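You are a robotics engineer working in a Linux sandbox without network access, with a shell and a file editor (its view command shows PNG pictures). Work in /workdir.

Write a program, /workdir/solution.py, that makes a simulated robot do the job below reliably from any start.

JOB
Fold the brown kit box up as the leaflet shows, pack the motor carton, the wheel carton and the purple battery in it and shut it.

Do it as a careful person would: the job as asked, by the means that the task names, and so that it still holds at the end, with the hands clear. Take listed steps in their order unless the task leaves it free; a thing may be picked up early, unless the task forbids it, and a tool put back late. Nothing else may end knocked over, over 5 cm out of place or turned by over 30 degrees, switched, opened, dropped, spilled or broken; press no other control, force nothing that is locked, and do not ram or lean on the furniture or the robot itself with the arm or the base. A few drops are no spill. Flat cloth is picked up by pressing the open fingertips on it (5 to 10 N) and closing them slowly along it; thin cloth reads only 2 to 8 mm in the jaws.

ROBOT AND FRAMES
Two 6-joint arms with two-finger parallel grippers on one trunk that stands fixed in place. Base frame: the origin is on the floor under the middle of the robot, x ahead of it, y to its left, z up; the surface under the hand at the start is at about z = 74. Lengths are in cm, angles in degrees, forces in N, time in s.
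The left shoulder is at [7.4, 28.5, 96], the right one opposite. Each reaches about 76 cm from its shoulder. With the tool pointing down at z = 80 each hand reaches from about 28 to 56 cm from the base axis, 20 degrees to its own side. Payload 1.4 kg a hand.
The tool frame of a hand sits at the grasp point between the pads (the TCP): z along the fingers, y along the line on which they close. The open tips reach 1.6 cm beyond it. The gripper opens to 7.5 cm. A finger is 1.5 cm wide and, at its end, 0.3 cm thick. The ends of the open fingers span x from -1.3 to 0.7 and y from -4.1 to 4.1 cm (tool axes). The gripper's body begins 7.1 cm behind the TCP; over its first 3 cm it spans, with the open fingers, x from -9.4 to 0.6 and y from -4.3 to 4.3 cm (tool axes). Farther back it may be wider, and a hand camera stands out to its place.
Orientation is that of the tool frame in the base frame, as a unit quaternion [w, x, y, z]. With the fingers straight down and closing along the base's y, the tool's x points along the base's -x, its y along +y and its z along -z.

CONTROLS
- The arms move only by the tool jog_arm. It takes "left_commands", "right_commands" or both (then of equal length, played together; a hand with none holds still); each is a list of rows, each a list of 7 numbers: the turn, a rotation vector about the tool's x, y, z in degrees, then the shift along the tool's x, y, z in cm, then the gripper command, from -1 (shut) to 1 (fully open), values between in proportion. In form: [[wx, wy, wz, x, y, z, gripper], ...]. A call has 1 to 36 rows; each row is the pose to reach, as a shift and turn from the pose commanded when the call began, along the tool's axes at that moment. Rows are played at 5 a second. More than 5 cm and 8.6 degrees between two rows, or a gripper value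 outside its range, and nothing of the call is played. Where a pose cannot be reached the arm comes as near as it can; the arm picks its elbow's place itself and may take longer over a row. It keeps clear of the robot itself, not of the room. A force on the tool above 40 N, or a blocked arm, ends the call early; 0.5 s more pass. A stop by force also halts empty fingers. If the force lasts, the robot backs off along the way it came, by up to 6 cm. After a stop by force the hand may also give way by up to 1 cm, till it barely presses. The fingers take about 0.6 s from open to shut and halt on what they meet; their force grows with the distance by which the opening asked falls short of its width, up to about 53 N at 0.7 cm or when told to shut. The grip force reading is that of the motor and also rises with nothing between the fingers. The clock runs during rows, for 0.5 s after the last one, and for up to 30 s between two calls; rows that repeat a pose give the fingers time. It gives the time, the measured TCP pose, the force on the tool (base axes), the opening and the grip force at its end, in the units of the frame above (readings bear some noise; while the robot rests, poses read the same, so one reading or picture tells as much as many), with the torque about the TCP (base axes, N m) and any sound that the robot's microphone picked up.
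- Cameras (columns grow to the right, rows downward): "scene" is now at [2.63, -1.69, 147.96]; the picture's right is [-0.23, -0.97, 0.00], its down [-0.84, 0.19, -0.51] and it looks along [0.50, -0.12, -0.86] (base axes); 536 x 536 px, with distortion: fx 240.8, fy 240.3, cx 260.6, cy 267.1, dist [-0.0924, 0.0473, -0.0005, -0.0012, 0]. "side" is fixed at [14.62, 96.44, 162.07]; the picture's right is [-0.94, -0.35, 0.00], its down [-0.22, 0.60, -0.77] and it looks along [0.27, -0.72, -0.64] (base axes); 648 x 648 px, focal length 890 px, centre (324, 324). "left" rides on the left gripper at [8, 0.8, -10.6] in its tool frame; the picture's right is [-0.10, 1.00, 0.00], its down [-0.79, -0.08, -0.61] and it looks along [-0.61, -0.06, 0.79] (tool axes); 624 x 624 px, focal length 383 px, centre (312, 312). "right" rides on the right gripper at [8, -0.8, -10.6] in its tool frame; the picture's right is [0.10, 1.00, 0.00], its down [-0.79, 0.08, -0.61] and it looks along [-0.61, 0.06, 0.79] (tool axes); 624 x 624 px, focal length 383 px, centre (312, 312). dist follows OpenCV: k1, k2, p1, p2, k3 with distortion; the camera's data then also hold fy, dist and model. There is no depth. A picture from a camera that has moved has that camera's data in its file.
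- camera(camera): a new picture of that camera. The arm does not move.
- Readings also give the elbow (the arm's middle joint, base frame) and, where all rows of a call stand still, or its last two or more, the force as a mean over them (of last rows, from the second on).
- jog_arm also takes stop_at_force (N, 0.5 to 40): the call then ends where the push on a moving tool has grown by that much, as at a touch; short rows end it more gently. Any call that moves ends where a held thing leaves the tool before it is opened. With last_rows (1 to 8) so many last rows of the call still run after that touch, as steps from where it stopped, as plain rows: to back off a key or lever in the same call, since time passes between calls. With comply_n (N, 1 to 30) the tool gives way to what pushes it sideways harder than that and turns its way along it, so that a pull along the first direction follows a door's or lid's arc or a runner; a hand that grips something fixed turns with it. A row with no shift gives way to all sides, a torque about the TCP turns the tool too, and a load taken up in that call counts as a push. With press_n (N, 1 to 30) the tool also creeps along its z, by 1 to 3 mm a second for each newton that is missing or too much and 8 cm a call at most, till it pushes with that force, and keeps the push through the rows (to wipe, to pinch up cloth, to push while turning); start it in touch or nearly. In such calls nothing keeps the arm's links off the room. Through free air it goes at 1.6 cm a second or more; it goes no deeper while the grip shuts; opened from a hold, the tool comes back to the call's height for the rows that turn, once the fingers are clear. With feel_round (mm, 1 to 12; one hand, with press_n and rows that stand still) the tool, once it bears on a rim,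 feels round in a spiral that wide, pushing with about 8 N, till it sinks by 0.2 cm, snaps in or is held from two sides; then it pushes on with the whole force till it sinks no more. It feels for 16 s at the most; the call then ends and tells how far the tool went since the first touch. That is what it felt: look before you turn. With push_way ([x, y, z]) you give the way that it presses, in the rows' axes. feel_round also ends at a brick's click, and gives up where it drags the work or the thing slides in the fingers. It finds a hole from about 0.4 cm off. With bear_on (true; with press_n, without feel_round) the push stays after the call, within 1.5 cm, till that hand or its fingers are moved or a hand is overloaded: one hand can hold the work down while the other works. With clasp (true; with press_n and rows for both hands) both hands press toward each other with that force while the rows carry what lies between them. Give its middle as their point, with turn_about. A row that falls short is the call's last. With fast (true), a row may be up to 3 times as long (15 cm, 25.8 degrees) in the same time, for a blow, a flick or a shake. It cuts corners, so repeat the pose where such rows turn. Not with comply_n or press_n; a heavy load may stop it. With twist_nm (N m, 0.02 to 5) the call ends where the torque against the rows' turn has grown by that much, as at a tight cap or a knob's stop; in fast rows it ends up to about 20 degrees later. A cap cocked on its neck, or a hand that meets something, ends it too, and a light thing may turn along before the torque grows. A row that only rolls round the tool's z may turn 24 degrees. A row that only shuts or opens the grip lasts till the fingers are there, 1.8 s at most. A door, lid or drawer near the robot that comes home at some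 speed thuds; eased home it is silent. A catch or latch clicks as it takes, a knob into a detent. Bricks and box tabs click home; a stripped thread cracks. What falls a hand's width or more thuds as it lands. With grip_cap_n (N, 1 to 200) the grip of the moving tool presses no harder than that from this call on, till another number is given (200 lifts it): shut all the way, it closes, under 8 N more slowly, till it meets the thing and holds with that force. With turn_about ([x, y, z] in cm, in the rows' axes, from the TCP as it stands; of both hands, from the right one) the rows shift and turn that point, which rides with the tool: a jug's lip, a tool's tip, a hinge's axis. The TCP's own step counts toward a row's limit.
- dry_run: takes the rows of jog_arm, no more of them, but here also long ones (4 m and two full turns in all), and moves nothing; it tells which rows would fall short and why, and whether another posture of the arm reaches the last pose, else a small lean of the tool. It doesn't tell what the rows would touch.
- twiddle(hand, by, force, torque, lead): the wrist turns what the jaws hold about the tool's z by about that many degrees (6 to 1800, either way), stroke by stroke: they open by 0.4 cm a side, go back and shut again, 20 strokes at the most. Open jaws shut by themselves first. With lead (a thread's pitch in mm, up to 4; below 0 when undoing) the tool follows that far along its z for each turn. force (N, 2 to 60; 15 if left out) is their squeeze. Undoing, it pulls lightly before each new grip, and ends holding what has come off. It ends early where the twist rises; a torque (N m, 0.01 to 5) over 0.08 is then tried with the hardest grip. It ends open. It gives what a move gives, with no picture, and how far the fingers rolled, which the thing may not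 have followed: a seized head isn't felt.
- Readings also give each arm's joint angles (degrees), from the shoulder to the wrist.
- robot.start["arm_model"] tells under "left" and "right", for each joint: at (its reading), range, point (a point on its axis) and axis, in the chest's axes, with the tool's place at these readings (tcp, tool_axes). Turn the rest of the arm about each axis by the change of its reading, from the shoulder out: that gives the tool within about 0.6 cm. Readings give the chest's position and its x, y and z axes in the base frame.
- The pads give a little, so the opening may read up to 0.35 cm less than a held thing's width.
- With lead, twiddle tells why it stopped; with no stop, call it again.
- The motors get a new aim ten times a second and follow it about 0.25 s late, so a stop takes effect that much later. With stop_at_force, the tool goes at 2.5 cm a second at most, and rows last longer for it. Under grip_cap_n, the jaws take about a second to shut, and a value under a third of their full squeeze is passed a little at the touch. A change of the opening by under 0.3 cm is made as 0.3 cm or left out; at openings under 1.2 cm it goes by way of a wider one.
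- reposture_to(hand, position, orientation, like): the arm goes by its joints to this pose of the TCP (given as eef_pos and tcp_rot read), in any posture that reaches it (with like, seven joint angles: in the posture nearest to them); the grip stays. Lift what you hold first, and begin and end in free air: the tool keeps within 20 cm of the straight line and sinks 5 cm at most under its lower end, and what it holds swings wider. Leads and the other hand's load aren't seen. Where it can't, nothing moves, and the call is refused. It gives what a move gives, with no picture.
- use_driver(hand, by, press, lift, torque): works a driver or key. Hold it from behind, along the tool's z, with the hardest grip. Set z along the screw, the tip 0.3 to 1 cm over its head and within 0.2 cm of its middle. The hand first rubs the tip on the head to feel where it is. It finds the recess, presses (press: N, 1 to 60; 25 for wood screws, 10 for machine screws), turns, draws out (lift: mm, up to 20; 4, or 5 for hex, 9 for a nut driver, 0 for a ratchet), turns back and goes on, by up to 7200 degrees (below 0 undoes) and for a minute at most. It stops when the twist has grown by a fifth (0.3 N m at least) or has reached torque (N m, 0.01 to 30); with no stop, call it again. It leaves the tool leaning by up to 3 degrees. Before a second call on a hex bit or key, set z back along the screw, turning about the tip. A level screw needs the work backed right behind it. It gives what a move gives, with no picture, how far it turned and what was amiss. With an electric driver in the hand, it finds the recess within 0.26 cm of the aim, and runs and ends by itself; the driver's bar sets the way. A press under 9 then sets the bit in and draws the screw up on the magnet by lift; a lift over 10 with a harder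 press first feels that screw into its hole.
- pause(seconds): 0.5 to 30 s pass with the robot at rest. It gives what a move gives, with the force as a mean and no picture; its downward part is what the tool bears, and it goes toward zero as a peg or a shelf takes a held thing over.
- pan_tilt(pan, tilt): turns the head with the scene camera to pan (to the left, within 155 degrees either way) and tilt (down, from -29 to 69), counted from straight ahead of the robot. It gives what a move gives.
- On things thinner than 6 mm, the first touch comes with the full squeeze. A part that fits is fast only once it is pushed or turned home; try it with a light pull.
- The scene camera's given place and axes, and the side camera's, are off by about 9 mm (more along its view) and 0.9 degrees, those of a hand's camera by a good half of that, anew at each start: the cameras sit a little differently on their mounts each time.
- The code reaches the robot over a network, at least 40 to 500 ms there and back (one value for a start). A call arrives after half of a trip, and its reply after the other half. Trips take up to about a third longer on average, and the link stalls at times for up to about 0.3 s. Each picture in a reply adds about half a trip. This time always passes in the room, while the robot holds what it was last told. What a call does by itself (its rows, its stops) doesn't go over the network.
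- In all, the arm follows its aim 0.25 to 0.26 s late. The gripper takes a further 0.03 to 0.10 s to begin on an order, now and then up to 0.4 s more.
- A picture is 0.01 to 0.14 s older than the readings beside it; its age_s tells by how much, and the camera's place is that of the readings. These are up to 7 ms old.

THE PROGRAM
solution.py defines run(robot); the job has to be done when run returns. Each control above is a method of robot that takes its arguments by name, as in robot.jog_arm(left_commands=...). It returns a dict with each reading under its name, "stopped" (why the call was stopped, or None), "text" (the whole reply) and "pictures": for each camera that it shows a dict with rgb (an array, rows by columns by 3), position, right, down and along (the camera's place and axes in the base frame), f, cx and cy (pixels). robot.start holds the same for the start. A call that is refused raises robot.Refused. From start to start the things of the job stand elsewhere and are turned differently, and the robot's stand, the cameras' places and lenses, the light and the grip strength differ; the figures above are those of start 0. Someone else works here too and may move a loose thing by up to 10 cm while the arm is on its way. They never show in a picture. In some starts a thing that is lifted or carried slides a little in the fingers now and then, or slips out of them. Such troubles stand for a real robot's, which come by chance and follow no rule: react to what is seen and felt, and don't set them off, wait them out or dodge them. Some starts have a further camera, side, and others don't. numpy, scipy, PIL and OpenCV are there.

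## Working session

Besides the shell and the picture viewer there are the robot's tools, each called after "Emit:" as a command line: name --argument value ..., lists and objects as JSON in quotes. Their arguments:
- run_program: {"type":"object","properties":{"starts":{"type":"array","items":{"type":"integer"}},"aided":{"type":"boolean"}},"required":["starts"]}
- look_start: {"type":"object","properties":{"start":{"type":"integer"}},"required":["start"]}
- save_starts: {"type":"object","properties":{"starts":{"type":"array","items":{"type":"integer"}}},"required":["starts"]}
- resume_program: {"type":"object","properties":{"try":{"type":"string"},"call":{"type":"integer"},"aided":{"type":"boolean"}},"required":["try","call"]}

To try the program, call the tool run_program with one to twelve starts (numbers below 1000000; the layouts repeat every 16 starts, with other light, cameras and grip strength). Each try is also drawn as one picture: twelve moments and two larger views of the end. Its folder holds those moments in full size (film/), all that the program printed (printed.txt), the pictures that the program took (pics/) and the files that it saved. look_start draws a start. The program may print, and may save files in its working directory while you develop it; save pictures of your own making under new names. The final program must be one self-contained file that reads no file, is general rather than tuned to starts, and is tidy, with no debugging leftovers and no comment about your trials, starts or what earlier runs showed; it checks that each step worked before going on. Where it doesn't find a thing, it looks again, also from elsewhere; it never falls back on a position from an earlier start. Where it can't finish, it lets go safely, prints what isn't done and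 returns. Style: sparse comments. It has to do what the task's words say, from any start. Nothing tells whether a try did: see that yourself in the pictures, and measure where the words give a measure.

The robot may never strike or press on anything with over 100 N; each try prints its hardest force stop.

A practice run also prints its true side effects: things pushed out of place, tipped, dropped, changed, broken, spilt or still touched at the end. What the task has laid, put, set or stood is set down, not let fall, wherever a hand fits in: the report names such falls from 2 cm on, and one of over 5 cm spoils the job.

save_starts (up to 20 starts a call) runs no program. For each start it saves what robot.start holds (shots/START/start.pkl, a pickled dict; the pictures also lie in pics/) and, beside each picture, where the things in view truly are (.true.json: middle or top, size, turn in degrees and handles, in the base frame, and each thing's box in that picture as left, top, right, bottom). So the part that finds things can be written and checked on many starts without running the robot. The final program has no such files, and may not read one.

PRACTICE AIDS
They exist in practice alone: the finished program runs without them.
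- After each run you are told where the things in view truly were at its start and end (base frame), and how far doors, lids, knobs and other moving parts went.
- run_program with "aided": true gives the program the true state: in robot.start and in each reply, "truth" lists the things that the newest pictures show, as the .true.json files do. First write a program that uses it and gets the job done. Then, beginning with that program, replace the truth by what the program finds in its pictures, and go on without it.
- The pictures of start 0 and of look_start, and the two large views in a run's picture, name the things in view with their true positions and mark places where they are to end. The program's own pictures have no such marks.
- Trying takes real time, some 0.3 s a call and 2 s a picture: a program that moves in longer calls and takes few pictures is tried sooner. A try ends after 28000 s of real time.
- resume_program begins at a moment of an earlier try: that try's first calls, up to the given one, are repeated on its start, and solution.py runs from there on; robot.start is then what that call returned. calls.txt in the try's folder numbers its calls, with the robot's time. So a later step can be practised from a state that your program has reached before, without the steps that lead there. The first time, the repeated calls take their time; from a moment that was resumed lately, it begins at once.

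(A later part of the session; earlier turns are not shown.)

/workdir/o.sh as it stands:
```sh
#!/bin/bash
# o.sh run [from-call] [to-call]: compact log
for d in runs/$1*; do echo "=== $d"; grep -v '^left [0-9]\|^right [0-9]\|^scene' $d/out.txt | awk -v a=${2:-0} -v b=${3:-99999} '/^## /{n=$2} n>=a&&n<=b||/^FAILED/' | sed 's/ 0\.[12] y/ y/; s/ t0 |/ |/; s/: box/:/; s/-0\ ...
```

```bash
cd /workdir && for n in 1 3; do ./o.sh 132_start$n\  2>/dev/null; done; W=200 ./o.sh '132_start1/' 2>/dev/null | head -0; grep 'look\|^##\|FAILED\|!!\|: [a-z ]*$' runs/132_start1/out.txt | cut -c1-170
```

```text
=== runs/132_start1
[5 16s] dragged: -0.4 0.4 y3 |  | l -5.1,23.7,0.6 e 0.3,0.3,0.3 F -0,-1,-9 g 0/41 | r -4.8,-6.8,1.1 e 1.1,-0.2,0.8 F -1,1,-10 g 0/40
edge 25.5 end -44.5 foot [200.  200.  200.  200.   67.   67.   67.5  68.   72.5 200. ] [array([ 1.9,  0.2, -0.3, -0.9,  2. ,  0.8]), array([-1. ,  0.7, -0.2,  1.9,  0.5, -1.9])]
gauge [ 04 -0.81 -0.84]
## 35 start far side
[37 118s] landed: 0 0 y0 |  | l 14.2,11.1,0 e -0.1,-0.1,0 F 0,0,-2 g 5.0/0
[38 123s] ear: 0 0 y0 | RBE 16 | l 12.8,10.4,3.2 e -0.5,0.2,-0.8 F 0,-0,0 g 5.0/0
[39 125s] again: 0 0 y0 | RBE 16 | l 14.2,11.3,0 e -0.1,0,0 F 1,-0,-4 g 5.0/0
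[40 132s] start: 0 0 y0 | RS 20 RBE 37 | l 12.6,10.1,4.5 e -0.2,-0.3,0.2 F 0,0,0 g 5.0/0
[49 141s] look q 1.26 at [39.2 12.8  2.1] moved [ 0.2 -0.1 -0. ] RS 21 RBE 34
## 49 raise side right
[52 162s] sweep: -0.2 0.1 y1 | RS 85 RBE 37 | l 9.9,2.6,4.1 e 1.0,0.1,0.5 F -2,0,1 g 2.4/1
[62 177s] look q 1.24 at [38.9 12.9  2.4] moved [-0.3  0.1  0.2] RS 47 RBE 35
## 62 bend side right
[68 205s] pinched: 0.6 -0.1 y1 | RS 89 RBE 37 | l 9.8,2.1,2.5 e 0.6,-0.4,0.1 F -0,0,-3 g 0.2/53
[69 210s] over 150: -0.3 0.2 y1 | RS 145 RFE -14 RBE -14 | l 7.0,2.5,1.6 e -0.1,0,0.3 F 3,0,-6 g 0.3/53
[70 241s] held: -0.3 0.2 y1 | RS 150 RFE -34 RBE -37 | l 6.9,2.5,1.4 e -0.3,0,0.1 F 3,0,-6 g 0.2/52
[80 286s] look q 1.30 at [39.4 12.7  3.1] moved [ 0.5 -0.2  0.8] RS 87 RFE -18
## 80 start near side
[86 304s] pinched: 0 0.1 y0 | RS 90 RFE -18 RBE -3 | l 9.2,7.7,2.4 e 0,-0.2,0 F -0,0,-1 g 0.2/52
[89 315s] tilted: -6.1 0.3 8.6 y3 t68 | BW 18 LID 4 LS 68 RS 45 | l -3.7,8.3,19.3 e 0.1,0.4,-0.2 F -0,-1,0 g 0.2/53 | r -11.3,-2.6,0.5 e -0.4,0.4,0.2 F 1,-1,-16 g 0/41
[92 324s] down: -0.3 -0.1 y0 | BW 3 LS 29 RS 90 | l 9.0,7.7,2.4 e -0.1,-0.2,-0.1 F -0,0,1 g 0.2/53 | r -13.0,-6.0,5.2 e 0.1,-0.1,-0.1 F -1,-0,1 g 0/41
[101 335s] look q 1.30 at [39.5 12.5  2.9] moved [ 0.  -0.2 -0.3] LS 28 RS 86 RFE -18
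## 101 raise side left
[104 352s] sweep: 0 -0.1 y2 | LS 79 RS 86 RFE -18 | r -9.5,-3.2,2.6 e -0.7,-0.7,-1.1 F -0,-1,3 g 2.4/0
[114 364s] look q 1.32 at [39.8 12.3  4.5] moved [ 0.3 -0.2  1.6] LS 53 RS 85 RFE -18
## 114 bend side left
[120 384s] pinched: 0 0.3 0.4 y1 t2 | BW 3 LS 87 RS 86 RFE -17 | r -9.1,-2.3,2.6 e 0.1,0.2,0.2 F -0,-2,1 g 0.2/53
[121 389s] over 154: 1.8 1.2 y-9 | LS 144 LFE -14 LBE -14 RS 86 RFE -17 | r -6.1,-0.2,1.5 e 1.4,0.7,0.4 F -0,-2,-1 g 0.3/53
[122 420s] held: 1.3 0.7 y-9 | LS 148 LFE -28 LBE -29 RS 86 RFE -17 | r -6.4,-0.6,1.4 e 1.1,0.4,0.2 F -1,-1,-2 g 0.2/53
[132 436s] look q 1.32 at [40.7 12.3  3.5] moved [ 0.9  0.1 -1. ] LS 85 LFE -13 LBE -14 RS 85 RFE -17
## 132 fold front ear left
[138 465s] pinched: 0.1 0.3 y1 | LS 82 LFE -14 LBE -14 RS 86 | l -9.4,5.4,2.3 e 0.1,-0.1,-0.1 F 0,-0,-3 g 0.2/54
[141 474s] ear: 0.3 0.5 y2 | LS 82 LFE 171 LBE -14 RS 86 RFE -17 | r -8.2,-4.4,2.1 e -0.5,-0.1,-0.1 F -1,1,-3 g 0/41
[152 490s] look q 1.33 at [41.5 12.4  3.6] moved [0.8 0.  0.2] LS 88 LFE 91 LBE -14 RS 85 RFE -18
## 152 tow [40. 14.  0.]
[159 508s] pinched: -0.1 0 y1 | LS 89 LFE 92 LBE -14 RS 88 RFE -17 | l 9.2,2.4,2.8 e 0,-0.1,0.4 F 0,0,-3 g 0.2/53
[169 521s] look q 1.34 at [40.7 13.6 -1.1] moved [ 0.7 -0.4 -1.1] LS 88 LFE 91 LBE -13 RS 86 RFE -17
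## 169 fold front ear right
[175 546s] pinched: -0.1 0 y0 | LS 89 LFE 92 LBE -14 RS 83 RFE -17 | l 9.4,5.5,2.6 e -0.1,0,0.1 F -0,0,-2 g 0.2/53
[178 556s] ear: -0.1 0 y0 | LS 89 LFE 92 RS 83 RFE 172 | r 8.6,-4.5,2.9 e 0.9,-0.1,0.7 F 1,1,-2 g 0/41
[189 572s] look q 1.36 at [40.4 13.6 -0.7] moved [-0.3  0.1  0.3] LS 88 LFE 91 LBE -14 RS 87 RFE 91
## 189 start front
[195 593s] pinched: -0.1 -0.1 y-0 | LS 89 LFE 92 LBE -14 RS 91 RFE 92 | l 9.2,5.4,2.4 e 0,-0.1,-0.1 F -1,0,-1 g 0.2/53
[198 603s] tilted: 0 -1.9 5.4 y-0 t38 | FW 37 LS 89 LFE 91 RS 90 RFE 91 | l 9.1,1.1,10.5 e 0,0.2,-0.1 F 0,-1,1 g 0.2/53 | r 1.8,-12.0,0.3 e -0.2,0,0 F 0,1,-16 g 0/38
[201 610s] down: -0.4 -0.1 y1 | FW 16 LS 89 LFE 91 RS 89 RFE 91 | l 8.9,5.7,2.4 e -0.2,0.2,-0.1 F 0,-1,-3 g 0.2/52 | r 1.8,-17.1,7.9 e -0.2,-0.1,-0.4 F -0,-1,2 g 0/38
[210 622s] look q 1.25 at [40.3 13.6 -0.3] moved [-0.1 -0.1  0.5] FW 16 LS 88 LFE 91 LBE -13 RS 86 RFE 91
## 210 roll front
   !! 214 stopped in row 17 (right hand): the held thing left the tool
   !! 216 stopped in row 4 (right hand): the held thing left the tool
[217 652s] low: -0.2 0 y0 | FW 90 WT 98 IW 54 LS 90 LFE 90 LBE -14 RS 90 RFE 90 | r 0.3,-7.3,1.6 e 0.3,0.1,1.1 F -0,0,-8 g 2.7/2
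[218 654s] low: -0.2 0 y0 | FW 89 WT 97 IW 55 LS 90 LFE 90 LBE -14 RS 90 RFE 90 | r 0.3,-7.2,0.4 e 0.3,0,-0.1 F -1,-0,-12 g 3.4/0
[219 656s] shut: -0.2 0 y0 | FW 90 WT 71 IW 109 LS 90 LFE 90 LBE -14 RS 88 RFE 90 | r 0.4,-8.3,0.3 e 0.4,0,-0.2 F -0,0,0 g 0.8/45
[220 660s] seat: -0.2 0 y0 | FW 90 WT 71 IW 109 LS 90 LFE 90 LBE -14 RS 88 RFE 90 | r 0.5,-8.2,0.5 e 0.5,0.1,0 F -1,-0,-13 g 0.9/45
[222 664s] shut: -0.1 0 y0 | FW 90 WT 76 IW 104 LS 90 LFE 90 LBE -14 RS 89 RFE 90 | r 0.3,-8.4,2.3 e 0.3,-0.1,-0.7 F -0,0,1 g 0.9/52
   !! 223 heard: click, click
[223 668s] seat: -0.1 -0.1 y0 | FW 90 WT 82 IW 99 LS 90 LFE 90 LBE -14 RS 89 RFE 90 | r 0.1,-8.3,0.8 e 0.1,0,0.3 F -0,-0,-14 g 0.9/28
[235 689s] look q 1.55 at [40.3 13.6 -0.3] moved [ 0.1 -0.  -0.1] LBE -13
## 235 fold back ears
[238 712s] taken: -0.2 -0.1 y0 | LBE -14 | r 1.0,-8.5,1.1 e 0,-0.2,-0.1 F -1,-0,-1 g 0.9/53
[243 736s] ear: -0.2 -0.1 y0 | LBE 172 | l -7.9,4.6,1.8 e -0.6,0.1,-0.2 F -1,-0,0 g 0/41
[247 749s] ear: -0.1 -0.1 y0 | LBE 93 RBE 172 | l 8.1,4.7,2.6 e 0.8,0.2,0.5 F 1,-1,-3 g 0/40
[257 767s] look q 1.41 at [40.4 13.6 -0.6] moved [ 0.1 -0.  -0.3] LBE 90 RBE 91
## 257 raise back
[260 789s] taken: -0.2 -0.1 y1 | LBE 92 RBE 92 | r 0.7,-8.5,0.9 e -0.3,-0.2,-0.3 F -0,-1,-1 g 0.9/53
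[264 804s] pinched: -0.5 -0.2 y1 t33 | LID -3 | l 0,30.9,-0.9 e 0,-0.1,-0.1 F 0,-0,0 g 0.2/53 | r 0.4,-8.5,1.1 e -0.6,-0.2,-0.1 F -0,0,0 g 0.9/53
[265 809s] up: -0.1 -0.2 y1 | BW 88 LID 19 FLAP -9 | l 0.3,3.6,21.7 e 0.3,0.3,0.5 F -1,-2,3 g 0.2/53 | r 0.9,-8.5,1.1 e -0.1,-0.2,-0.1 F 1,0,-5 g 0.9/54
[276 832s] look q 1.51 at [40.6 13.6 -0.9] moved [ 0.2  0.1 -0.2] BW 34 LID 8 LBE 90 RBE 90
## 276 fold wing left
wing place left [41.  6.  0.  8. 97.  0.]
[279 849s] taken: -0.2 0.1 y1 | LBE 92 RBE 92 | r 0.8,-8.4,1.0 e -0.2,-0.1,-0.2 F -0,-0,-2 g 0.9/53
[284 861s] pinched 10: -0.2 0 y2 t8 | BW 38 LID 6 LLW 40 | l -10.6,20.5,12.3 e -0.3,-0.5,-0.1 F 5,1,-6 g 0.2/53
[286 877s] wing: 0.2 0.1 y-1 t9 | BW 36 LID 8 LBE 92 LLW 112 | l -7.9,20.5,12.8 e 0,-0.1,0.1 F -0,0,-2 g 0.2/53 | r 1.0,-8.1,1.1 e 0,0.2,-0.1 F -1,-2,-8 g 0.9/53
[298 900s] look q 1.54 at [40.7  6.1  0.3] moved [0.1 0.1 0.3] BW 35 LID 7 LBE 92 LLW 65 RBE 92
## 298 fold wing right
wing place right [ 41.   6.   9.   9. 108.   0.]
[301 920s] taken: 0 0 y1 | LLW 66 RBE 92 | r 0.8,-8.5,1.1 e -0.2,-0.2,-0.1 F -0,-0,-1 g 0.9/53
[306 933s] pinched 10: -0.1 -0.4 0 y0 t8 | BW 36 LID 6 | l 10.7,22.1,11.2 e -0.2,0.1,0 F 0,0,0 g 0.2/53
[308 952s] wing: -0.1 -0.5 -0.1 y0 t7 | BW 36 LID 8 RLW 111 | l 7.7,20.8,12.4 e -0.2,0.1,-0.3 F 0,-0,0 g 0.2/53 | r 0.8,-8.7,1.3 e -0.2,-0.4,0.1 F -0,-1,-10 g 0.9/53
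[320 976s] look q 1.55 at [41.   5.7  8.6] moved [ 0.3 -0.3 -0.4] BW 35 LID 5 LBE 94 LLW 67 RBE 94 RLW 52
## 320 press wing left
[323 995s] taken: 0.1 0.1 y1 | BW 33 LID 7 LLW 66 | r 1.0,-8.4,1.0 e 0,-0.1,-0.2 F -0,0,-3 g 0.9/53
[327 1043s] pinned: 0 -0.4 y0 | LLW 66 | l -3.5,22.6,0.3 e 0.1,0.1,0 F -0,-0,-14 g 7.5/0
[328 1050s] pressed: 0 -0.4 y0 | LLW 172 | l -3.6,22.4,0.3 e 0,-0.1,0 F 0,-0,-11 g 1.8/0
[338 1070s] look q 1.47 at [40.2  9.7 -0.2] moved [ 0.2 -0.3 -0.2] LBE 90 LLW 96 RBE 91 RLW 52
## 338 press wing right
[341 1084s] taken: -0.2 0.1 y0 | LBE 92 LLW 96 RBE 92 | r 0.9,-8.3,1.2 e -0.1,0,0 F 0,-0,-4 g 0.9/53
[344 1093s] pinned: -0.2 0.1 y0 | RLW 64 | l 3.7,22.4,0.4 e 0.1,-0.1,0.1 F -0,0,-14 g 7.5/0
[345 1100s] pressed: -0.2 0.1 y0 | RLW 172 | l 3.8,22.5,0.3 e 0.2,0,0 F 0,0,-13 g 1.8/0
[355 1119s] look q 1.50 at [40.1  9.8 -0.4] moved [-0.1  0.1 -0.2] LBE 90 LLW 96 RBE 91 RLW 96
## 355 raise back
[358 1134s] taken: 0 0 y1 | LBE 92 LLW 96 RBE 92 | r 1.0,-8.4,1.0 e 0,-0.1,-0.2 F -0,-0,-2 g 0.9/53
[362 1151s] pinched: -0.4 -0.1 0 y1 t30 | LID 3 FLAP -3 LLW 96 RLW 96 | l 0,30.9,0.1 e 0,-0.2,-0.1 F -2,0,-0 g 0.2/53 | r 0.5,-8.5,1.2 e -0.5,-0.2,0 F -0,0,1 g 0.9/53
[363 1156s] up: 0.1 -0.1 y-0 | BW 90 LID 19 FLAP -10 LLW 96 RLW 96 | l 0.3,3.3,21.5 e 0.3,-0.1,0.2 F -1,-1,3 g 0.2/53 | r 0.9,-8.4,1.2 e -0.1,-0.1,0 F -0,-0,-3 g 0.9/53
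[374 1179s] look q 1.49 at [40.2  9.9 -0.9] moved [ 0.1  0.1 -0.5] BW 34 LID 8 LBE 90 LLW 96 RBE 90 RLW 96
## 374 fold flap
[377 1194s] taken: -0.1 0.1 y1 | LBE 92 LLW 96 RBE 92 | r 0.9,-8.3,1.2 e -0.1,0,0 F -0,-0,-2 g 0.9/53
[380 1205s] pinched: -0.1 0.1 y1 | BW 36 LID 7 LLW 96 RLW 96 | l -0.1,25.6,14.5 e -0.1,0,-0.2 F 0,-0,-0 g 0.2/53 | r 1.0,-8.3,1.2 e 0,0,0 F -0,-0,-2 g 0.9/53
[382 1229s] flap: -0.1 0 y1 | BW 30 LID 10 FLAP 122 LLW 96 RLW 96 | l -0.3,24.4,13.2 e -0.3,0.1,0 F 1,0,-0 g 0.2/53 | r 1.0,-8.4,1.2 e 0,-0.1,0 F -0,-0,-2 g 0.9/53
[393 1250s] look q 1.54 at [40.2 10.2 -1.1] moved [ 0.   0.3 -0.2] BW 32 LID 6 FLAP 78 LBE 90 LLW 96 RBE 90 RLW 95
## 393 pack motor carton
     sight motor carton 0.98 [ 58.3 -13.1] 112  err [-0.4 -0.5] -1 z [74.4, 77.4] t 0
[397 1270s] gripped 3.2: -0.2 -0.2 y0 | BW 32 LID 7 FLAP 72 LBE 92 LLW 96 RLW 96 | r 18.7,-22.9,1.8 e 0.2,-0.1,0.3 F -0,0,0 g 3.7/28
[401 1286s] set: -0.2 -0.2 y0 | BW 32 FLAP 72 LBE 92 RBE 92 | r 3.8,0.7,2.2 e 0,-0.1,0.8 F 1,1,-5 g 3.2/28
[409 1297s] look q 1.52 at [40.3 10.1 -1. ] moved [ 0.1 -0.1  0.1] BW 33 LID 4 FLAP 78 LBE 91 LLW 96 RBE 89 RLW 95
     sight motor carton 0.98 [44.4 10.2] 88  err [ 0.1 -0.4] -1 z [74.3, 77.3] t 0
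## 409 pack wheel carton
     sight wheel carton 0.95 [ 51.2 -15.8] 23  err [-0.7 -0.3] 0 z [74.4, 76.8] t 0
[413 1314s] gripped 4.4: -0.2 -0.1 y0 | BW 32 LID 7 FLAP 72 LBE 92 LLW 96 RLW 96 | r 11.4,-25.6,1.6 e 0,0,0.1 F -0,-0,1 g 4.3/30
[416 1325s] set: -0.2 -0.1 y0 | BW 32 FLAP 72 LBE 92 RBE 92 | r -3.8,2.9,1.8 e -0.4,-0.3,0.3 F 0,0,-2 g 4.3/31
[425 1337s] look q 1.45 at [40.2 10.2 -1. ] moved [-0.1  0.1  0. ] BW 33 LID 5 FLAP 78 LBE 92 LLW 97 RBE 90 RLW 95
     sight motor carton 0.98 [44.2 10.5] 88  err [ 0.  -0.1] -1 z [74.3, 77.3] t 0
     sight wheel carton 0.97 [36.5 13.1] 0  err [0.1 0. ] 1 z [74.3, 76.7] t 0
## 425 pack purple battery
     sight purple battery 0.64 [ 44.3 -18.3] 105  err [-0.8 -0.1] -3 z [74.4, 76.1] t 0
[429 1359s] gripped 2.6: -0.2 -0.2 y0 | BW 32 LID 7 FLAP 72 LBE 92 LLW 96 RLW 96 | r 4.6,-28.5,1.4 e 0,-0.1,-0.1 F -0,0,0 g 2.5/32
[432 1369s] set: -0.2 -0.2 y0 | BW 32 FLAP 72 LBE 92 LLW 96 | r -3.9,-3.2,1.5 e -0.5,-0.4,0.1 F 1,1,-4 g 2.5/31
[440 1380s] look q 1.54 at [40.1 10.2 -1.2] moved [-0.1 -0.  -0.3] BW 32 LID 6 FLAP 78 LBE 91 LLW 96 RBE 89 RLW 95
     sight motor carton 0.98 [44.3 10. ] 89  err [ 0.1 -0.6] -1 z [74.3, 77.3] t 0
     sight wheel carton 0.98 [36.5 13.2] 1  err [0.  0.1] 2 z [74.3, 76.7] t 0
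     sight purple battery 0.67 [36.3  7.3] 86  err [-0.2  0.3] -2 z [74.3, 76.0] t 0
## 440 shut lid
[445 1410s] up: 0 -0.1 y1 | BW 91 LID 33 FLAP 72 LBE 92 LLW 96 RLW 96 | l -0.9,5.0,11.3 e -0.9,-1.0,0.3 F 1,-2,-3 g 0/40 | r 0.9,-8.9,4.1 e -0.1,0,-0.1 F 0,1,1 g 2.0/0
[446 1413s] down: 0 -0.1 y1 | BW 91 LID 60 FLAP 73 LBE 92 LLW 96 RLW 96 | l -0.8,2.5,8.9 e -0.8,-0.8,0 F 1,-2,-5 g 0/41 | r 1.0,-9.0,3.8 e 0,-0.1,-0.4 F -0,0,1 g 2.0/0
[447 1415s] lean 35 4: 0.2 -0.2 y1 | BW 91 LID 61 FLAP 74 LBE 92 LLW 96 | l -0.6,2.2,8.8 e -0.6,-0.7,0.6 F 2,-4,-8 g 0/41 | r 1.2,-9.5,3.4 e 0.2,-0.6,-0.8 F -1,0,3 g 2.0/0
[448 1417s] lean 27 7: 0.4 -0.4 y1 | BW 91 LID 70 FLAP 95 LBE 92 LLW 96 | l -0.3,1.7,7.8 e -0.3,-0.8,0.4 F 1,-4,-9 g 0/41 | r 1.0,-9.7,3.3 e 0,-0.8,-0.9 F -1,1,3 g 2.0/0
[449 1419s] lean 19 10: 0.4 -0.4 y1 | BW 87 LID 87 FLAP 100 LBE 91 LLW 96 | l -0.4,1.8,6.2 e -0.4,-0.6,-0.8 F -2,0,-4 g 0/41 | r 0.8,-9.6,3.3 e -0.2,-0.7,-0.9 F -1,1,3 g 1.7/0
[450 1422s] pressed: -0.1 -1.2 y-3 | BW 87 LID 92 FLAP 97 LBE 89 LLW 96 | l -0.8,1.1,5.7 e -0.8,-1.0,0.3 F 2,1,-15 g 0/41 | r -0.3,-10.6,3.8 e -0.5,-0.9,-2.8 F -2,-2,8 g 1.8/0
[458 1435s] look q 1.65 at [40.7  8.  -2.3] moved [ 0.6 -2.2 -1.1] BW 46(TRUE 52) LID 60(TRUE 54) FLAP 72 LBE 85 LLW 95 RBE 85 RLW 99
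     sight motor carton 0.99 [44.5  7.8] 86  err [-0.2 -0.3] -1 z [74.3, 77.3] t 0
     sight wheel carton 0.99 [37.  11.3] 2  err [-0.1  0.3] 4 z [74.3, 76.7] t 0
     sight purple battery 0.47 [36.6  4.6] 88  err [-0.1  0.3] 1 z [74.3, 76.0] t 0
## 458 shut lid
[463 1465s] up: 1.0 -0.5 y-4 | BW 60 LID 63 FLAP 73 LBE 96 LLW 96 RLW 95 | l 0.3,5.5,13.2 e 0.3,-0.5,2.2 F 5,-8,-10 g 0/40 | r 1.5,-9.4,4.0 e 0.5,-0.5,-0.2 F -1,2,0 g 2.1/0
[464 1468s] down: 2.9 -1.7 y-13 | BW 65 LID 61 FLAP 73 LBE 113 LLW 95 RLW 95 | l 4.3,5.1,11.1 e 4.3,1.7,2.3 F -0,-10,-9 g 0/40 | r 2.0,-10.5,3.6 e 1.0,-1.6,-0.6 F -1,4,-0 g 2.1/2
shut lid: the lid jammed
[475 1489s] look q 1.66 at [ 42.5   7.6 -12.4] moved [  1.8  -0.4 -10.1] BW 50 LID 58 FLAP 75 LBE 86 LLW 98 RBE 87 RLW 101(TRUE 94)
     sight motor carton 0.98 [46.2  6.5] 77  err [-0.3 -0.4] 0 z [74.3, 77.3] t 0
     sight wheel carton 0.99 [39.5 11.1] -7  err [-0.1  0. ] 4 z [74.3, 76.7] t 0
     sight purple battery 0.48 [37.9  4.6] 78  err [-0.1  0.1] 1 z [74.3, 76.0] t 0
## 475 move box [38.  7.  0.]
[478 1510s] taken: 0 0.3 y1 | BW 51 LBE 92 RBE 92 | r 1.1,-8.2,1.2 e 0.1,0.1,0 F -0,-0,-3 g 0.9/54
[488 1527s] look q 1.68 at [38.8  7.1 -1.2] moved [ 0.8  0.1 -1.2] BW 43(TRUE 50) LID 62(TRUE 52) FLAP 73 LBE 89 LLW 94 RBE 87 RLW 103(TRUE 94)
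     sight motor carton 0.99 [42.8  6.8] 87  err [-0.  -0.4] -1 z [74.3, 77.3] t 0
     sight wheel carton 0.99 [35.   9.9] 85  err [-0.1 -0.1] -4 z [74.3, 76.7] t 0
     sight purple battery 0.49 [34.1  3.2] 2  err [-0.9  0. ] 4 z [74.3, 76.0] t 0
## 488 shut lid
[493 1554s] up: 1.0 -0.7 y-3 | BW 60 LID 63 FLAP 72 LBE 99 LLW 95 RLW 94 | l 0.4,5.4,13.1 e 0.4,-0.6,2.1 F 4,-8,-10 g 0/37 | r 1.9,-9.4,4.1 e 0.9,-0.5,-0.1 F -1,3,-1 g 2.1/1
[494 1556s] down: 3.2 -1.7 y-12 | BW 65 LID 61 FLAP 72 LBE 115 LLW 94 RLW 94 | l 4.5,5.0,11.2 e 4.5,1.6,2.3 F -0,-10,-10 g 0/36 | r 2.5,-10.5,3.8 e 1.5,-1.6,-0.4 F -1,5,-2 g 2.1/2
shut lid: the lid jammed
[505 1577s] look q 1.67 at [ 40.7   6.7 -11.2] moved [  2.   -0.4 -10. ] BW 51 LID 56 FLAP 75 LBE 88 LLW 93 RBE 88 RLW 100(TRUE 93)
     sight motor carton 0.99 [44.5  5.8] 78  err [-0.3 -0.3] 0 z [74.3, 77.3] t 0
     sight wheel carton 0.99 [37.6 10.4] -7  err [-0.1  0.2] 4 z [74.3, 76.7] t 0
     sight purple battery 0.48 [36.2  3.7] 76  err [-0.2  0.2] -1 z [74.3, 76.0] t 0
## 505 move box [38.  7.  0.]
[508 1593s] taken: -0.1 0.3 y0 | BW 51 LBE 92 RBE 92 | r 1.0,-8.2,1.2 e 0,0.1,0 F -0,-0,-2 g 0.9/53
[518 1610s] look q 1.73 at [38.6  6.9 -0.7] moved [ 0.6 -0.1 -0.7] BW 54 LID 47(TRUE 53) FLAP 76 LBE 89 LLW 95 RBE 87 RLW 102(TRUE 93)
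     sight motor carton 0.99 [42.6  6.8] 86  err [-0.  -0.3] -2 z [74.3, 77.3] t 0
     sight wheel carton 0.99 [34.9 10.2] 2  err [-0.   0.3] 3 z [74.3, 76.7] t 0
     sight purple battery 0.45 [34.   3.1] 178  err [-0.8  0.1] 0 z [74.3, 76.0] t 0
## 518 shut lid
[523 1637s] up: 1.2 -0.6 y-3 | BW 60 LID 63 FLAP 72 LBE 98 LLW 94 RLW 93 | l 0.6,5.4,13.1 e 0.6,-0.6,2.2 F 4,-8,-11 g 0/41 | r 1.9,-9.5,4.1 e 0.9,-0.6,-0.1 F -1,3,-1 g 2.1/2
< truncated lines 163-395 >
...1,-8.2,1.2 e 0.1,0.1,0 F -0,-0,-2 g 0.9/52
[429 1358s] look q 1.71 at [39.4 10.1  0.5] moved [0.1 0.2 0. ] BW 35 FLAP 78 LBE 90 LLW 98 RBE 92 RLW 96
## 429 pack motor carton
     sight motor carton 0.97 [ 38.5 -21.3] 5  err [-0.6 -0.3] -1 z [74.4, 77.4] t 0
     sight motor carton 0.99 [ 38.5 -21. ] 6  err [-0.6 -0.1] 0 z [74.4, 77.4] t 0
[435 1382s] gripped 3.2: -0.1 0 y-0 | BW 35 LID 3 FLAP 73 LBE 91 LLW 96 RLW 97 | r -1.2,-31.2,1.3 e 0,0,-0.2 F -0,-0,1 g 3.1/31
[438 1393s] set: -0.1 0 y-0 | BW 35 FLAP 73 LBE 91 RBE 92 | r 3.2,0.4,1.3 e -0.6,-0.4,-0.2 F 0,0,-2 g 3.1/31
[446 1405s] look q 1.74 at [39.4 10.1  0.4] moved [ 0. -0. -0.] BW 35 FLAP 78 LBE 91 LLW 98 RBE 92 RLW 95
     sight motor carton 0.98 [43.1 10. ] 91  err [ 0.5 -0.4] 1 z [74.3, 77.3] t 0
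## 446 pack wheel carton
     sight wheel carton 0.95 [ 38.9 -28.7] 7  err [-0.9 -0.3] 0 z [74.4, 76.8] t 0
[450 1430s] gripped 4.4: -0.1 0.1 y-0 | BW 35 LID 3 FLAP 73 LBE 91 LLW 96 RBE 92 RLW 97 | r -0.9,-38.8,1.2 e -0.1,0,-0.3 F -0,-0,3 g 4.3/29
[453 1442s] set: -0.1 0.1 y-0 | BW 35 FLAP 73 LBE 91 RBE 92 | r -3.9,2.9,1.3 e -0.5,-0.3,-0.1 F 0,1,-3 g 4.3/30
[461 1453s] look q 1.71 at [39.4 10.1  0.4] moved [ 0. -0.  0.] BW 35 FLAP 78 LBE 90 LLW 98 RBE 92 RLW 95
     sight motor carton 0.98 [43. 10.] 92  err [ 0.4 -0.4] 2 z [74.3, 77.3] t 0
     sight wheel carton 0.97 [35.8 12.6] 1  err [ 0.3 -0.1] 1 z [74.3, 76.7] t 0
## 461 pack purple battery
     sight purple battery 0.82 [ 39.5 -36.6] 180  err [-1.1 -0.7] -1 z [74.4, 76.1] t 0
     sight purple battery 0.86 [ 39.5 -36.4] 182  err [-1.1 -0.6] 1 z [74.4, 76.1] t 0
[467 1481s] gripped 4.8: -0.1 0.1 y-0 | BW 35 LID 3 FLAP 73 LBE 91 LLW 96 RBE 92 RLW 97 | r -0.6,-46.7,1.1 e -0.3,-0.1,-0.4 F -0,1,4 g 0/9
[467 1481s] set: -0.1 0.1 y-0 | BW 35 LID 3 FLAP 73 LBE 91 LLW 96 RBE 92 RLW 97 | r -0.6,-46.7,1.1 e -0.3,-0.1,-0.4 F -0,1,4 g 0/9
pack purple battery: the purple battery is not in the fingers
[476 1498s] look q 1.73 at [39.4 10.2  0.5] moved [-0.1  0.1  0. ] BW 35 FLAP 78 LBE 90 LLW 98 RBE 92 RLW 95
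     sight motor carton 0.98 [42.7 10.2] 92  err [ 0.1 -0.2] 1 z [74.3, 77.3] t 0
     sight wheel carton 0.96 [35.5 12.7] 2  err [-0.  0.] 3 z [74.3, 76.7] t 0
## 476 pack purple battery
     sight purple battery 0.81 [ 41.4 -30.6] 181  err [-0.9 -0.7] 0 z [74.4, 76.1] t 0
     sight purple battery 0.86 [ 41.1 -30.5] 182  err [-1.1 -0.6] 0 z [74.4, 76.1] t 0
[482 1526s] gripped 4.8: -0.1 0 y-0 | BW 35 LID 3 FLAP 73 LBE 91 LLW 96 RBE 92 RLW 97 | r 1.7,-40.8,1.8 e 0.3,-0.1,0.4 F 0,-0,-2 g 4.8/30
[486 1542s] set: -0.1 0 y-0 | BW 35 FLAP 73 LBE 91 LLW 96 | r -3.8,-2.9,1.9 e -0.4,-0.1,0.4 F 1,1,-4 g 4.8/30
[494 1554s] look q 1.73 at [39.4 10.1  0.5] moved [ 0.  -0.1 -0. ] BW 35 FLAP 78 LBE 91 LLW 98 RBE 92 RLW 95
     sight motor carton 0.98 [43.   9.8] 92  err [ 0.4 -0.5] 1 z [74.3, 77.3] t 0
     sight wheel carton 0.96 [35.6 12.8] -1  err [0.1 0.1] 0 z [74.3, 76.7] t 0
     sight purple battery 0.79 [35.5  7.7] -2  err [-0.3  0.7] -3 z [74.3, 76.0] t 0
## 494 shut lid
[499 1584s] up: 0 0.3 y-0 | BW 91 LID 33 FLAP 73 LBE 91 LLW 96 RLW 97 | l -0.9,5.0,11.3 e -0.9,-1.0,0.3 F 1,-1,-2 g 0/39 | r 1.2,-8.7,4.3 e 0.2,0.2,0.1 F -0,0,1 g 2.1/0
[500 1586s] down: 0 0.2 y-0 | BW 91 LID 60 FLAP 73 LBE 91 LLW 96 RLW 97 | l -0.8,2.5,8.9 e -0.8,-0.9,0 F 1,-2,-4 g 0/40 | r 1.3,-8.9,4.1 e 0.3,0,-0.1 F -1,0,2 g 2.1/0
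[501 1588s] lean 35 4: 0.2 0.1 y-0 | BW 91 LID 62 FLAP 75 LBE 91 LLW 96 | l -0.6,2.2,8.7 e -0.6,-0.7,0.5 F 2,-4,-7 g 0/40 | r 1.4,-9.3,3.5 e 0.4,-0.4,-0.7 F -1,-0,4 g 2.0/0
[502 1590s] lean 27 7: 0.2 0 y-0 | BW 91 LID 69 FLAP 93 LBE 91 LLW 96 | l -0.4,1.7,7.9 e -0.4,-0.9,0.4 F 2,-4,-10 g 0/40 | r 1.1,-9.5,3.5 e 0.1,-0.6,-0.7 F -1,1,2 g 2.1/0
[503 1592s] lean 19 10: 0.2 0 y-0 | BW 87 LID 87 FLAP 99 LBE 90 LLW 96 | l -0.5,1.8,6.2 e -0.5,-0.6,-0.7 F -2,1,-3 g 0/40 | r 0.8,-9.4,3.6 e -0.2,-0.5,-0.6 F 0,2,0 g 1.8/0
[504 1595s] pressed: -0.3 -0.7 y-4 | BW 88 LID 95 FLAP 85 LBE 89 LLW 96 | l -0.9,1.4,5.3 e -0.9,-0.8,-0.2 F 1,1,-13 g 0/40 | r 0.3,-10.1,6.7 e 0.1,-0.3,0 F -1,-0,1 g 1.8/0
[512 1609s] look q 1.87 at [39.3  9.1 -2.7] moved [-0.1 -1.  -3.2] BW 88 LID 93 FLAP 117(TRUE 85) LBE 89 LLW 84(TRUE 96) RBE 90 RLW 85(TRUE 96)
=== dev
=== mk.py
=== mocks.sh
=== o.sh
=== pics
=== runs
=== shots
=== show.sh
=== solution.py
=== start0
=== tmp
gauge [0. 0. 0.]
## 2 drag [38.5 12.   0. ]
[4 10s] dragged: 0.2 -6.8 y9 |  | l -3.4,25.1,0.4 e 0.1,0,0.1 F 0,0,-8 g 0.2/0 | r -4.0,-4.6,0.6 e 0.1,0.3,0.3 F 0,0,-8 g 0.2/0
## 8 start far side
[10 26s] landed: 0.2 -6.8 y9 |  | l 14.3,11.2,0.1 e 0,0,0.1 F 0,0,-2 g 5.0/0
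[11 30s] ear: 0.2 -6.8 y9 |  | l 13.3,10.2,4.0 e 0,0,0 F -0,0,0 g 5.0/0
[12 32s] again: 0.2 -6.8 y9 |  | l 14.3,11.2,0.1 e 0,0,0.1 F 0,0,-2 g 5.0/0
[13 38s] start: 0.2 -6.8 y9 |  | l 12.8,10.4,4.3 e 0,0,0 F -0,0,0 g 5.0/0
## 18 raise side right
[21 60s] sweep: 0.2 -6.8 y9 |  | l 8.9,2.5,3.6 e 0,0,0 F -0,0,0 g 2.4/0
## 26 bend side right
[32 80s] pinched: 0.2 -6.8 y9 |  | l 9.3,2.5,2.5 e 0,0,0.1 F -0,0,-2 g 0.2/0
[33 85s] over 150: 0.2 -6.8 y9 |  | l 7.3,2.4,1.6 e 0.2,-0.1,0.3 F 0,-0,-4 g 0.2/0
[34 85s] held: 0.2 -6.8 y9 |  | l 7.3,2.4,1.6 e 0.2,-0.1,0.3 F 0,-0,-4 g 0.2/0
## 39 start near side
[44 106s] pinched: 0.2 -6.8 y9 |  | l 9.2,7.9,2.5 e 0,0,0.1 F 0,-0,-2 g 0.2/0
[47 116s] tilted: 0.2 -6.8 y9 |  | l -3.8,7.9,19.5 e 0,0,0 F 0,-0,0 g 0.2/0 | r -10.5,-2.5,0.9 e 0.4,0.5,0.6 F 0,0,-17 g 0.2/0
[50 123s] down: 0.2 -6.8 y9 |  | l 9.1,7.9,2.5 e 0,0,0 F 0,-0,-0 g 0.2/0 | r -12.9,-6.0,5.3 e 0,0,0 F 0,0,-0 g 0.2/0
## 54 raise side left
[57 142s] sweep: 0.2 -6.8 y9 |  | r -8.9,-2.5,3.6 e 0,0,0 F 0,0,-0 g 2.4/0
## 62 bend side left
[68 162s] pinched: 0.2 -6.8 y9 |  | r -9.2,-2.4,2.6 e 0.1,0.1,0.1 F -0,-0,-2 g 0.2/0
[69 167s] over 154: 0.2 -6.8 y9 |  | r -7.2,-1.9,1.4 e 0,0.1,0.3 F -0,-0,-4 g 0.2/0
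[70 167s] held: 0.2 -6.8 y9 |  | r -7.2,-1.9,1.4 e 0,0.1,0.3 F -0,-0,-4 g 0.2/0
## 75 fold front ear left
[80 188s] pinched: 0.2 -6.8 y9 |  | l -9.4,5.5,2.5 e 0.1,0,0 F -0,-0,-2 g 0.2/0
[83 196s] ear: 0.2 -6.8 y9 |  | r -7.5,-4.4,2.3 e 0.1,0,0 F -2,0,-0 g 0.2/0
## 89 fold front ear right
[94 218s] pinched: 0.2 -6.8 y9 |  | l 9.5,5.5,2.5 e 0,0,0.1 F -0,0,-2 g 0.2/0
[97 227s] ear: 0.2 -6.8 y9 |  | r 7.5,-4.4,2.2 e -0.1,0,0 F 2,0,-0 g 0.2/0
## 103 start front
[108 248s] pinched: 0.2 -6.8 y9 |  | l 9.2,5.5,2.5 e 0.1,0,0.1 F -0,-0,-2 g 0.2/0
[111 257s] tilted: 0.2 -6.8 y9 |  | l 9.1,1.0,10.6 e 0,0,0 F 0,-0,-0 g 0.2/0 | r 2.5,-11.5,0.9 e 0.5,0.5,0.6 F 0,0,-14 g 0.2/0
[114 264s] down: 0.2 -6.8 y9 |  | l 9.2,5.5,2.5 e 0.1,0,0.1 F 0,-0,-2 g 0.2/0 | r 2.0,-17.0,8.3 e 0,0,0 F 0,0,-0 g 0.2/0
## 118 roll front
[123 292s] low: 0.2 -6.8 y9 |  | r 0,-7.3,0.6 e 0,0.1,0.1 F 0,-0,-4 g 2.8/0
[124 294s] shut: 0.2 -6.8 y9 |  | r 0,-8.3,0.5 e 0,0,0 F -0,-0,0 g 0.2/0
[125 297s] seat: 0.2 -6.8 y9 |  | r 0.1,-8.1,1.0 e 0.1,0.2,0.5 F 0,-0,-15 g 0.2/0
## 130 fold back ears
[133 318s] taken: 0.2 -6.8 y9 |  | r 1.1,-8.2,1.3 e 0.1,0.1,0.1 F 0,0,-3 g 0.9/0
[136 327s] ear: 0.2 -6.8 y9 |  | l -7.1,4.4,2.0 e 0.1,0,0 F -2,-0,0 g 0.2/0
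[140 339s] ear: 0.2 -6.8 y9 |  | l 7.1,4.5,1.9 e -0.1,0,0 F 2,-0,0 g 0.2/0
## 145 raise back
[148 361s] taken: 0.2 -6.8 y9 |  | r 1.1,-8.2,1.3 e 0.1,0.1,0.1 F 0,0,-3 g 0.9/0
[152 375s] pinched: 0.2 -7.1 -1.0 y9 |  | l 0,31.0,-0.9 e 0,0,0 F -0,0,-0 g 0.2/0 | r 1.1,-8.3,1.3 e 0.1,0,0.1 F 0,-0,-3 g 0.9/0
[153 380s] up: 0.2 -6.8 y9 |  | l -0.1,3.5,21.1 e -0.1,0.1,-0.1 F 0,-1,3 g 0.2/0 | r 1.1,-8.2,1.3 e 0.1,0.1,0.1 F 0,0,-3 g 0.9/0
## 159 fold wing left
wing place left [ 38.  10.  18.   7. 102.   0.]
[162 406s] taken: 0.2 -6.8 y9 |  | r 1.1,-8.2,1.3 e 0.1,0.1,0.1 F 0,0,-3 g 0.9/0
[167 416s] pinched 10: -1.3 -4.6 -0.4 y-9 |  | l -10.8,21.2,12.1 e 0,0,0 F -0,0,0 g 0.2/0
[169 423s] wing: -1.3 -4.6 -0.4 y-9 |  | l -7.9,20.2,13.2 e 0,0,0 F -0,0,0 g 0.2/0 | r 1.4,-8.1,1.6 e 0.4,0.2,0.4 F -0,-1,-11 g 0.9/0
## 176 fold wing right
wing place right [ 38.  10.  18.   0. 112. 112.]
[179 449s] taken: -1.3 -4.6 y-9 |  | r 1.1,-8.3,1.3 e 0.1,0,0.1 F 0,0,-3 g 0.9/0
[183 459s] pinched 10: -1.3 -4.6 y-9 |  | l 10.9,21.6,11.7 e 0,0,0 F -0,-0,-0 g 0.2/0
[185 466s] wing: -1.3 -4.6 y-9 |  | l 7.9,20.2,13.2 e 0,0,0 F 0,-0,-0 g 0.2/0 | r 1.4,-8.2,1.6 e 0.4,0.1,0.4 F -0,0,-11 g 0.9/0
## 191 fold flap
[194 491s] taken: -1.3 -4.6 y-9 |  | r 1.1,-8.3,1.3 e 0.1,0,0.1 F 0,0,-3 g 0.9/0
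[199 506s] pinched: -0.3 -4.8 y9 |  | l 0,25.3,15.1 e 0,0,0 F -0,0,0 g 0.2/0 | r 1.1,-8.2,1.3 e 0.1,0.1,0.1 F -0,0,-3 g 0.9/0
[201 513s] flap: -0.3 -4.8 y9 |  | l 0,28.4,3.3 e 0,0,0 F 0,0,0 g 0.2/0 | r 1.1,-8.2,1.3 e 0.1,0.1,0.1 F -0,0,-3 g 0.9/0
## 207 press wing left
[210 539s] taken: -0.3 -4.8 y9 |  | r 1.1,-8.2,1.3 e 0.1,0.1,0.1 F -0,0,-3 g 0.9/0
[212 545s] pinned: -0.3 -4.8 y9 |  | l -3.6,22.6,0.5 e 0,0.1,0.2 F -0,0,-11 g 7.5/0
[213 551s] pressed: -0.3 -4.8 y9 |  | l -3.6,22.6,0.5 e 0,0.1,0.2 F -0,0,-13 g 1.8/0
## 218 press wing right
[221 573s] taken: -0.3 -4.8 y9 |  | r 1.1,-8.2,1.3 e 0.1,0.1,0.1 F -0,0,-3 g 0.9/0
[223 580s] pinned: -0.3 -4.8 y9 |  | l 3.9,22.6,0.6 e 0.3,0.1,0.3 F 0,0,-11 g 7.5/0
[224 585s] pressed: -0.3 -4.8 y9 |  | l 4.0,22.6,0.6 e 0.4,0.1,0.3 F 0,0,-13 g 1.8/0
## 229 lift lid
[232 608s] taken: -0.3 -4.8 y9 |  | r 1.1,-8.2,1.3 e 0.1,0.1,0.1 F -0,0,-3 g 0.9/0
[236 624s] up: -0.3 -4.8 y9 |  | l 0.1,4.7,14.2 e 0.1,0,0 F 0,-2,-1 g 0.2/0 | r 1.1,-8.2,1.3 e 0.1,0.1,0.1 F -0,0,-3 g 0.9/0
## 242 pack motor carton
[245 653s] gripped 3.2: -0.3 -4.8 y9 |  | r 9.6,-31.8,1.6 e 0,0,0 F -0,0,0 g 3.2/0
[249 668s] set: -0.3 -4.8 y9 |  | r 3.9,0.9,1.6 e 0.1,0.1,0.2 F 0,0,-3 g 3.2/0
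## 252 pack wheel carton
[255 687s] gripped 4.4: -0.3 -4.8 y9 |  | r 2.2,-32.2,1.6 e 0,0,0 F 0,0,-0 g 4.4/0
[259 701s] set: -0.3 -4.8 y9 |  | r -3.3,3.3,1.6 e 0.1,0.1,0.1 F -0,0,-3 g 4.4/0
## 262 pack purple battery
[265 716s] gripped 2.6: -0.3 -4.8 y9 |  | r -5.3,-32.6,1.6 e 0,0,0 F 0,0,-0 g 2.6/0
[268 725s] set: -0.3 -4.8 y9 |  | r -3.3,-2.7,1.6 e 0.1,0.1,0.1 F -0,-0,-3 g 2.6/0
## 271 shut lid
[277 755s] down: -0.3 -4.8 y9 |  | l 0.1,4.2,9.8 e 0.1,0.1,0.1 F 0,-5,-3 g 0.2/0 | r 1.0,-9.0,4.2 e 0,-0.1,0 F 0,1,-0 g 2.1/0
[278 757s] down: -0.3 -4.8 y9 |  | l 0.2,3.2,8.6 e 0.2,0.1,0.1 F 0,-4,-4 g 0.2/0 | r 1.0,-9.0,4.2 e 0,-0.1,0 F 0,1,-0 g 2.1/0
[279 758s] down: -0.3 -4.8 y9 |  | l 0.2,2.5,7.3 e 0.2,0,0.1 F 0,-3,-4 g 0.2/0 | r 1.0,-9.0,4.2 e 0,-0.1,0 F 0,1,-0 g 2.1/0
[281 762s] pressed: -0.3 -4.8 y9 |  | l 0.4,1.9,5.9 e 0.4,-0.2,0.4 F -0,-2,-11 g 0.2/0 | r 0.4,-10.1,5.9 e 0,0,0 F 0,0,-0 g 2.1/0
## 35 start far side
[49 141s] look q 1.26 at [39.2 12.8  2.1] moved [ 0.2 -0.1 -0. ] RS 21 RBE 34
## 49 raise side right
[62 177s] look q 1.24 at [38.9 12.9  2.4] moved [-0.3  0.1  0.2] RS 47 RBE 35
## 62 bend side right
[80 286s] look q 1.30 at [39.4 12.7  3.1] moved [ 0.5 -0.2  0.8] RS 87 RFE -18
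## 80 start near side
[101 335s] look q 1.30 at [39.5 12.5  2.9] moved [ 0.  -0.2 -0.3] LS 28 RS 86 RFE -18
## 101 raise side left
[114 364s] look q 1.32 at [39.8 12.3  4.5] moved [ 0.3 -0.2  1.6] LS 53 RS 85 RFE -18
## 114 bend side left
[132 436s] look q 1.32 at [40.7 12.3  3.5] moved [ 0.9  0.1 -1. ] LS 85 LFE -13 LBE -14 RS 85 RFE -17
## 132 fold front ear left
[152 490s] look q 1.33 at [41.5 12.4  3.6] moved [0.8 0.  0.2] LS 88 LFE 91 LBE -14 RS 85 RFE -18
## 152 tow [40. 14.  0.]
[169 521s] look q 1.34 at [40.7 13.6 -1.1] moved [ 0.7 -0.4 -1.1] LS 88 LFE 91 LBE -13 RS 86 RFE -17
## 169 fold front ear right
[189 572s] look q 1.36 at [40.4 13.6 -0.7] moved [-0.3  0.1  0.3] LS 88 LFE 91 LBE -14 RS 87 RFE 91
## 189 start front
[210 622s] look q 1.25 at [40.3 13.6 -0.3] moved [-0.1 -0.1  0.5] FW 16 LS 88 LFE 91 LBE -13 RS 86 RFE 91
## 210 roll front
   !! 214 stopped in row 17 (right hand): the held thing left the tool; the commanded pose is now the measured one
   !! 216 stopped in row 4 (right hand): the held thing left the tool; the commanded pose is now the measured one
   !! 223 heard: click, click
[235 689s] look q 1.55 at [40.3 13.6 -0.3] moved [ 0.1 -0.  -0.1] LBE -13
## 235 fold back ears
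[257 767s] look q 1.41 at [40.4 13.6 -0.6] moved [ 0.1 -0.  -0.3] LBE 90 RBE 91
## 257 raise back
[276 832s] look q 1.51 at [40.6 13.6 -0.9] moved [ 0.2  0.1 -0.2] BW 34 LID 8 LBE 90 RBE 90
## 276 fold wing left
[298 900s] look q 1.54 at [40.7  6.1  0.3] moved [0.1 0.1 0.3] BW 35 LID 7 LBE 92 LLW 65 RBE 92
## 298 fold wing right
[320 976s] look q 1.55 at [41.   5.7  8.6] moved [ 0.3 -0.3 -0.4] BW 35 LID 5 LBE 94 LLW 67 RBE 94 RLW 52
## 320 press wing left
[338 1070s] look q 1.47 at [40.2  9.7 -0.2] moved [ 0.2 -0.3 -0.2] LBE 90 LLW 96 RBE 91 RLW 52
## 338 press wing right
[355 1119s] look q 1.50 at [40.1  9.8 -0.4] moved [-0.1  0.1 -0.2] LBE 90 LLW 96 RBE 91 RLW 96
## 355 raise back
[374 1179s] look q 1.49 at [40.2  9.9 -0.9] moved [ 0.1  0.1 -0.5] BW 34 LID 8 LBE 90 LLW 96 RBE 90 RLW 96
## 374 fold flap
[393 1250s] look q 1.54 at [40.2 10.2 -1.1] moved [ 0.   0.3 -0.2] BW 32 LID 6 FLAP 78 LBE 90 LLW 96 RBE 90 RLW 95
## 393 pack motor carton
[409 1297s] look q 1.52 at [40.3 10.1 -1. ] moved [ 0.1 -0.1  0.1] BW 33 LID 4 FLAP 78 LBE 91 LLW 96 RBE 89 RLW 95
## 409 pack wheel carton
[425 1337s] look q 1.45 at [40.2 10.2 -1. ] moved [-0.1  0.1  0. ] BW 33 LID 5 FLAP 78 LBE 92 LLW 97 RBE 90 RLW 95
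## 425 pack purple battery
[440 1380s] look q 1.54 at [40.1 10.2 -1.2] moved [-0.1 -0.  -0.3] BW 32 LID 6 FLAP 78 LBE 91 LLW 96 RBE 89 RLW 95
## 440 shut lid
[458 1435s] look q 1.65 at [40.7  8.  -2.3] moved [ 0.6 -2.2 -1.1] BW 46(TRUE 52) LID 60(TRUE 54) FLAP 72 LBE 85 LLW 95 RBE 85 RLW 99
## 458 shut lid
shut lid: the lid jammed
[475 1489s] look q 1.66 at [ 42.5   7.6 -12.4] moved [  1.8  -0.4 -10.1] BW 50 LID 58 FLAP 75 LBE 86 LLW 98 RBE 87 RLW 101(TRUE 94)
## 475 move box [38.  7.  0.]
[488 1527s] look q 1.68 at [38.8  7.1 -1.2] moved [ 0.8  0.1 -1.2] BW 43(TRUE 50) LID 62(TRUE 52) FLAP 73 LBE 89 LLW 94 RBE 87 RLW 103(TRUE 94)
## 488 shut lid
shut lid: the lid jammed
[505 1577s] look q 1.67 at [ 40.7   6.7 -11.2] moved [  2.   -0.4 -10. ] BW 51 LID 56 FLAP 75 LBE 88 LLW 93 RBE 88 RLW 100(TRUE 93)
## 505 move box [38.  7.  0.]
[518 1610s] look q 1.73 at [38.6  6.9 -0.7] moved [ 0.6 -0.1 -0.7] BW 54 LID 47(TRUE 53) FLAP 76 LBE 89 LLW 95 RBE 87 RLW 102(TRUE 93)
## 518 shut lid
shut lid: the lid jammed
[535 1661s] look q 1.65 at [ 40.7   6.5 -11.3] moved [  2.1  -0.3 -10.5] BW 49 LID 59 FLAP 81(TRUE 72) LBE 87(TRUE 93) LLW 97 RBE 88 RLW 100(TRUE 92)
## 535 move box [38.  7.  0.]
[548 1694s] look q 1.68 at [38.6  6.9 -0.8] moved [ 0.6 -0.1 -0.8] BW 47 LID 58 FLAP 87(TRUE 72) LBE 89 LLW 95 RBE 87 RLW 102(TRUE 92)
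## 548 shut lid
shut lid: the lid jammed
[565 1744s] look q 1.57 at [ 40.6   6.5 -10.9] moved [  2.   -0.4 -10.1] BW 48 LID 60(TRUE 54) FLAP 114(TRUE 72) LBE 88 LLW 97 RBE 87 RLW 99(TRUE 90)
## 565 move box [38.  7.  0.]
[578 1775s] look q 1.66 at [38.7  6.9 -0.9] moved [ 0.7 -0.1 -0.9] BW 47 LID 60(TRUE 53) FLAP 118(TRUE 72) LBE 88 LLW 94 RBE 87 RLW 103(TRUE 90)
FAILED could not shut lid ['exp:2105', 'proceed:1914']
```

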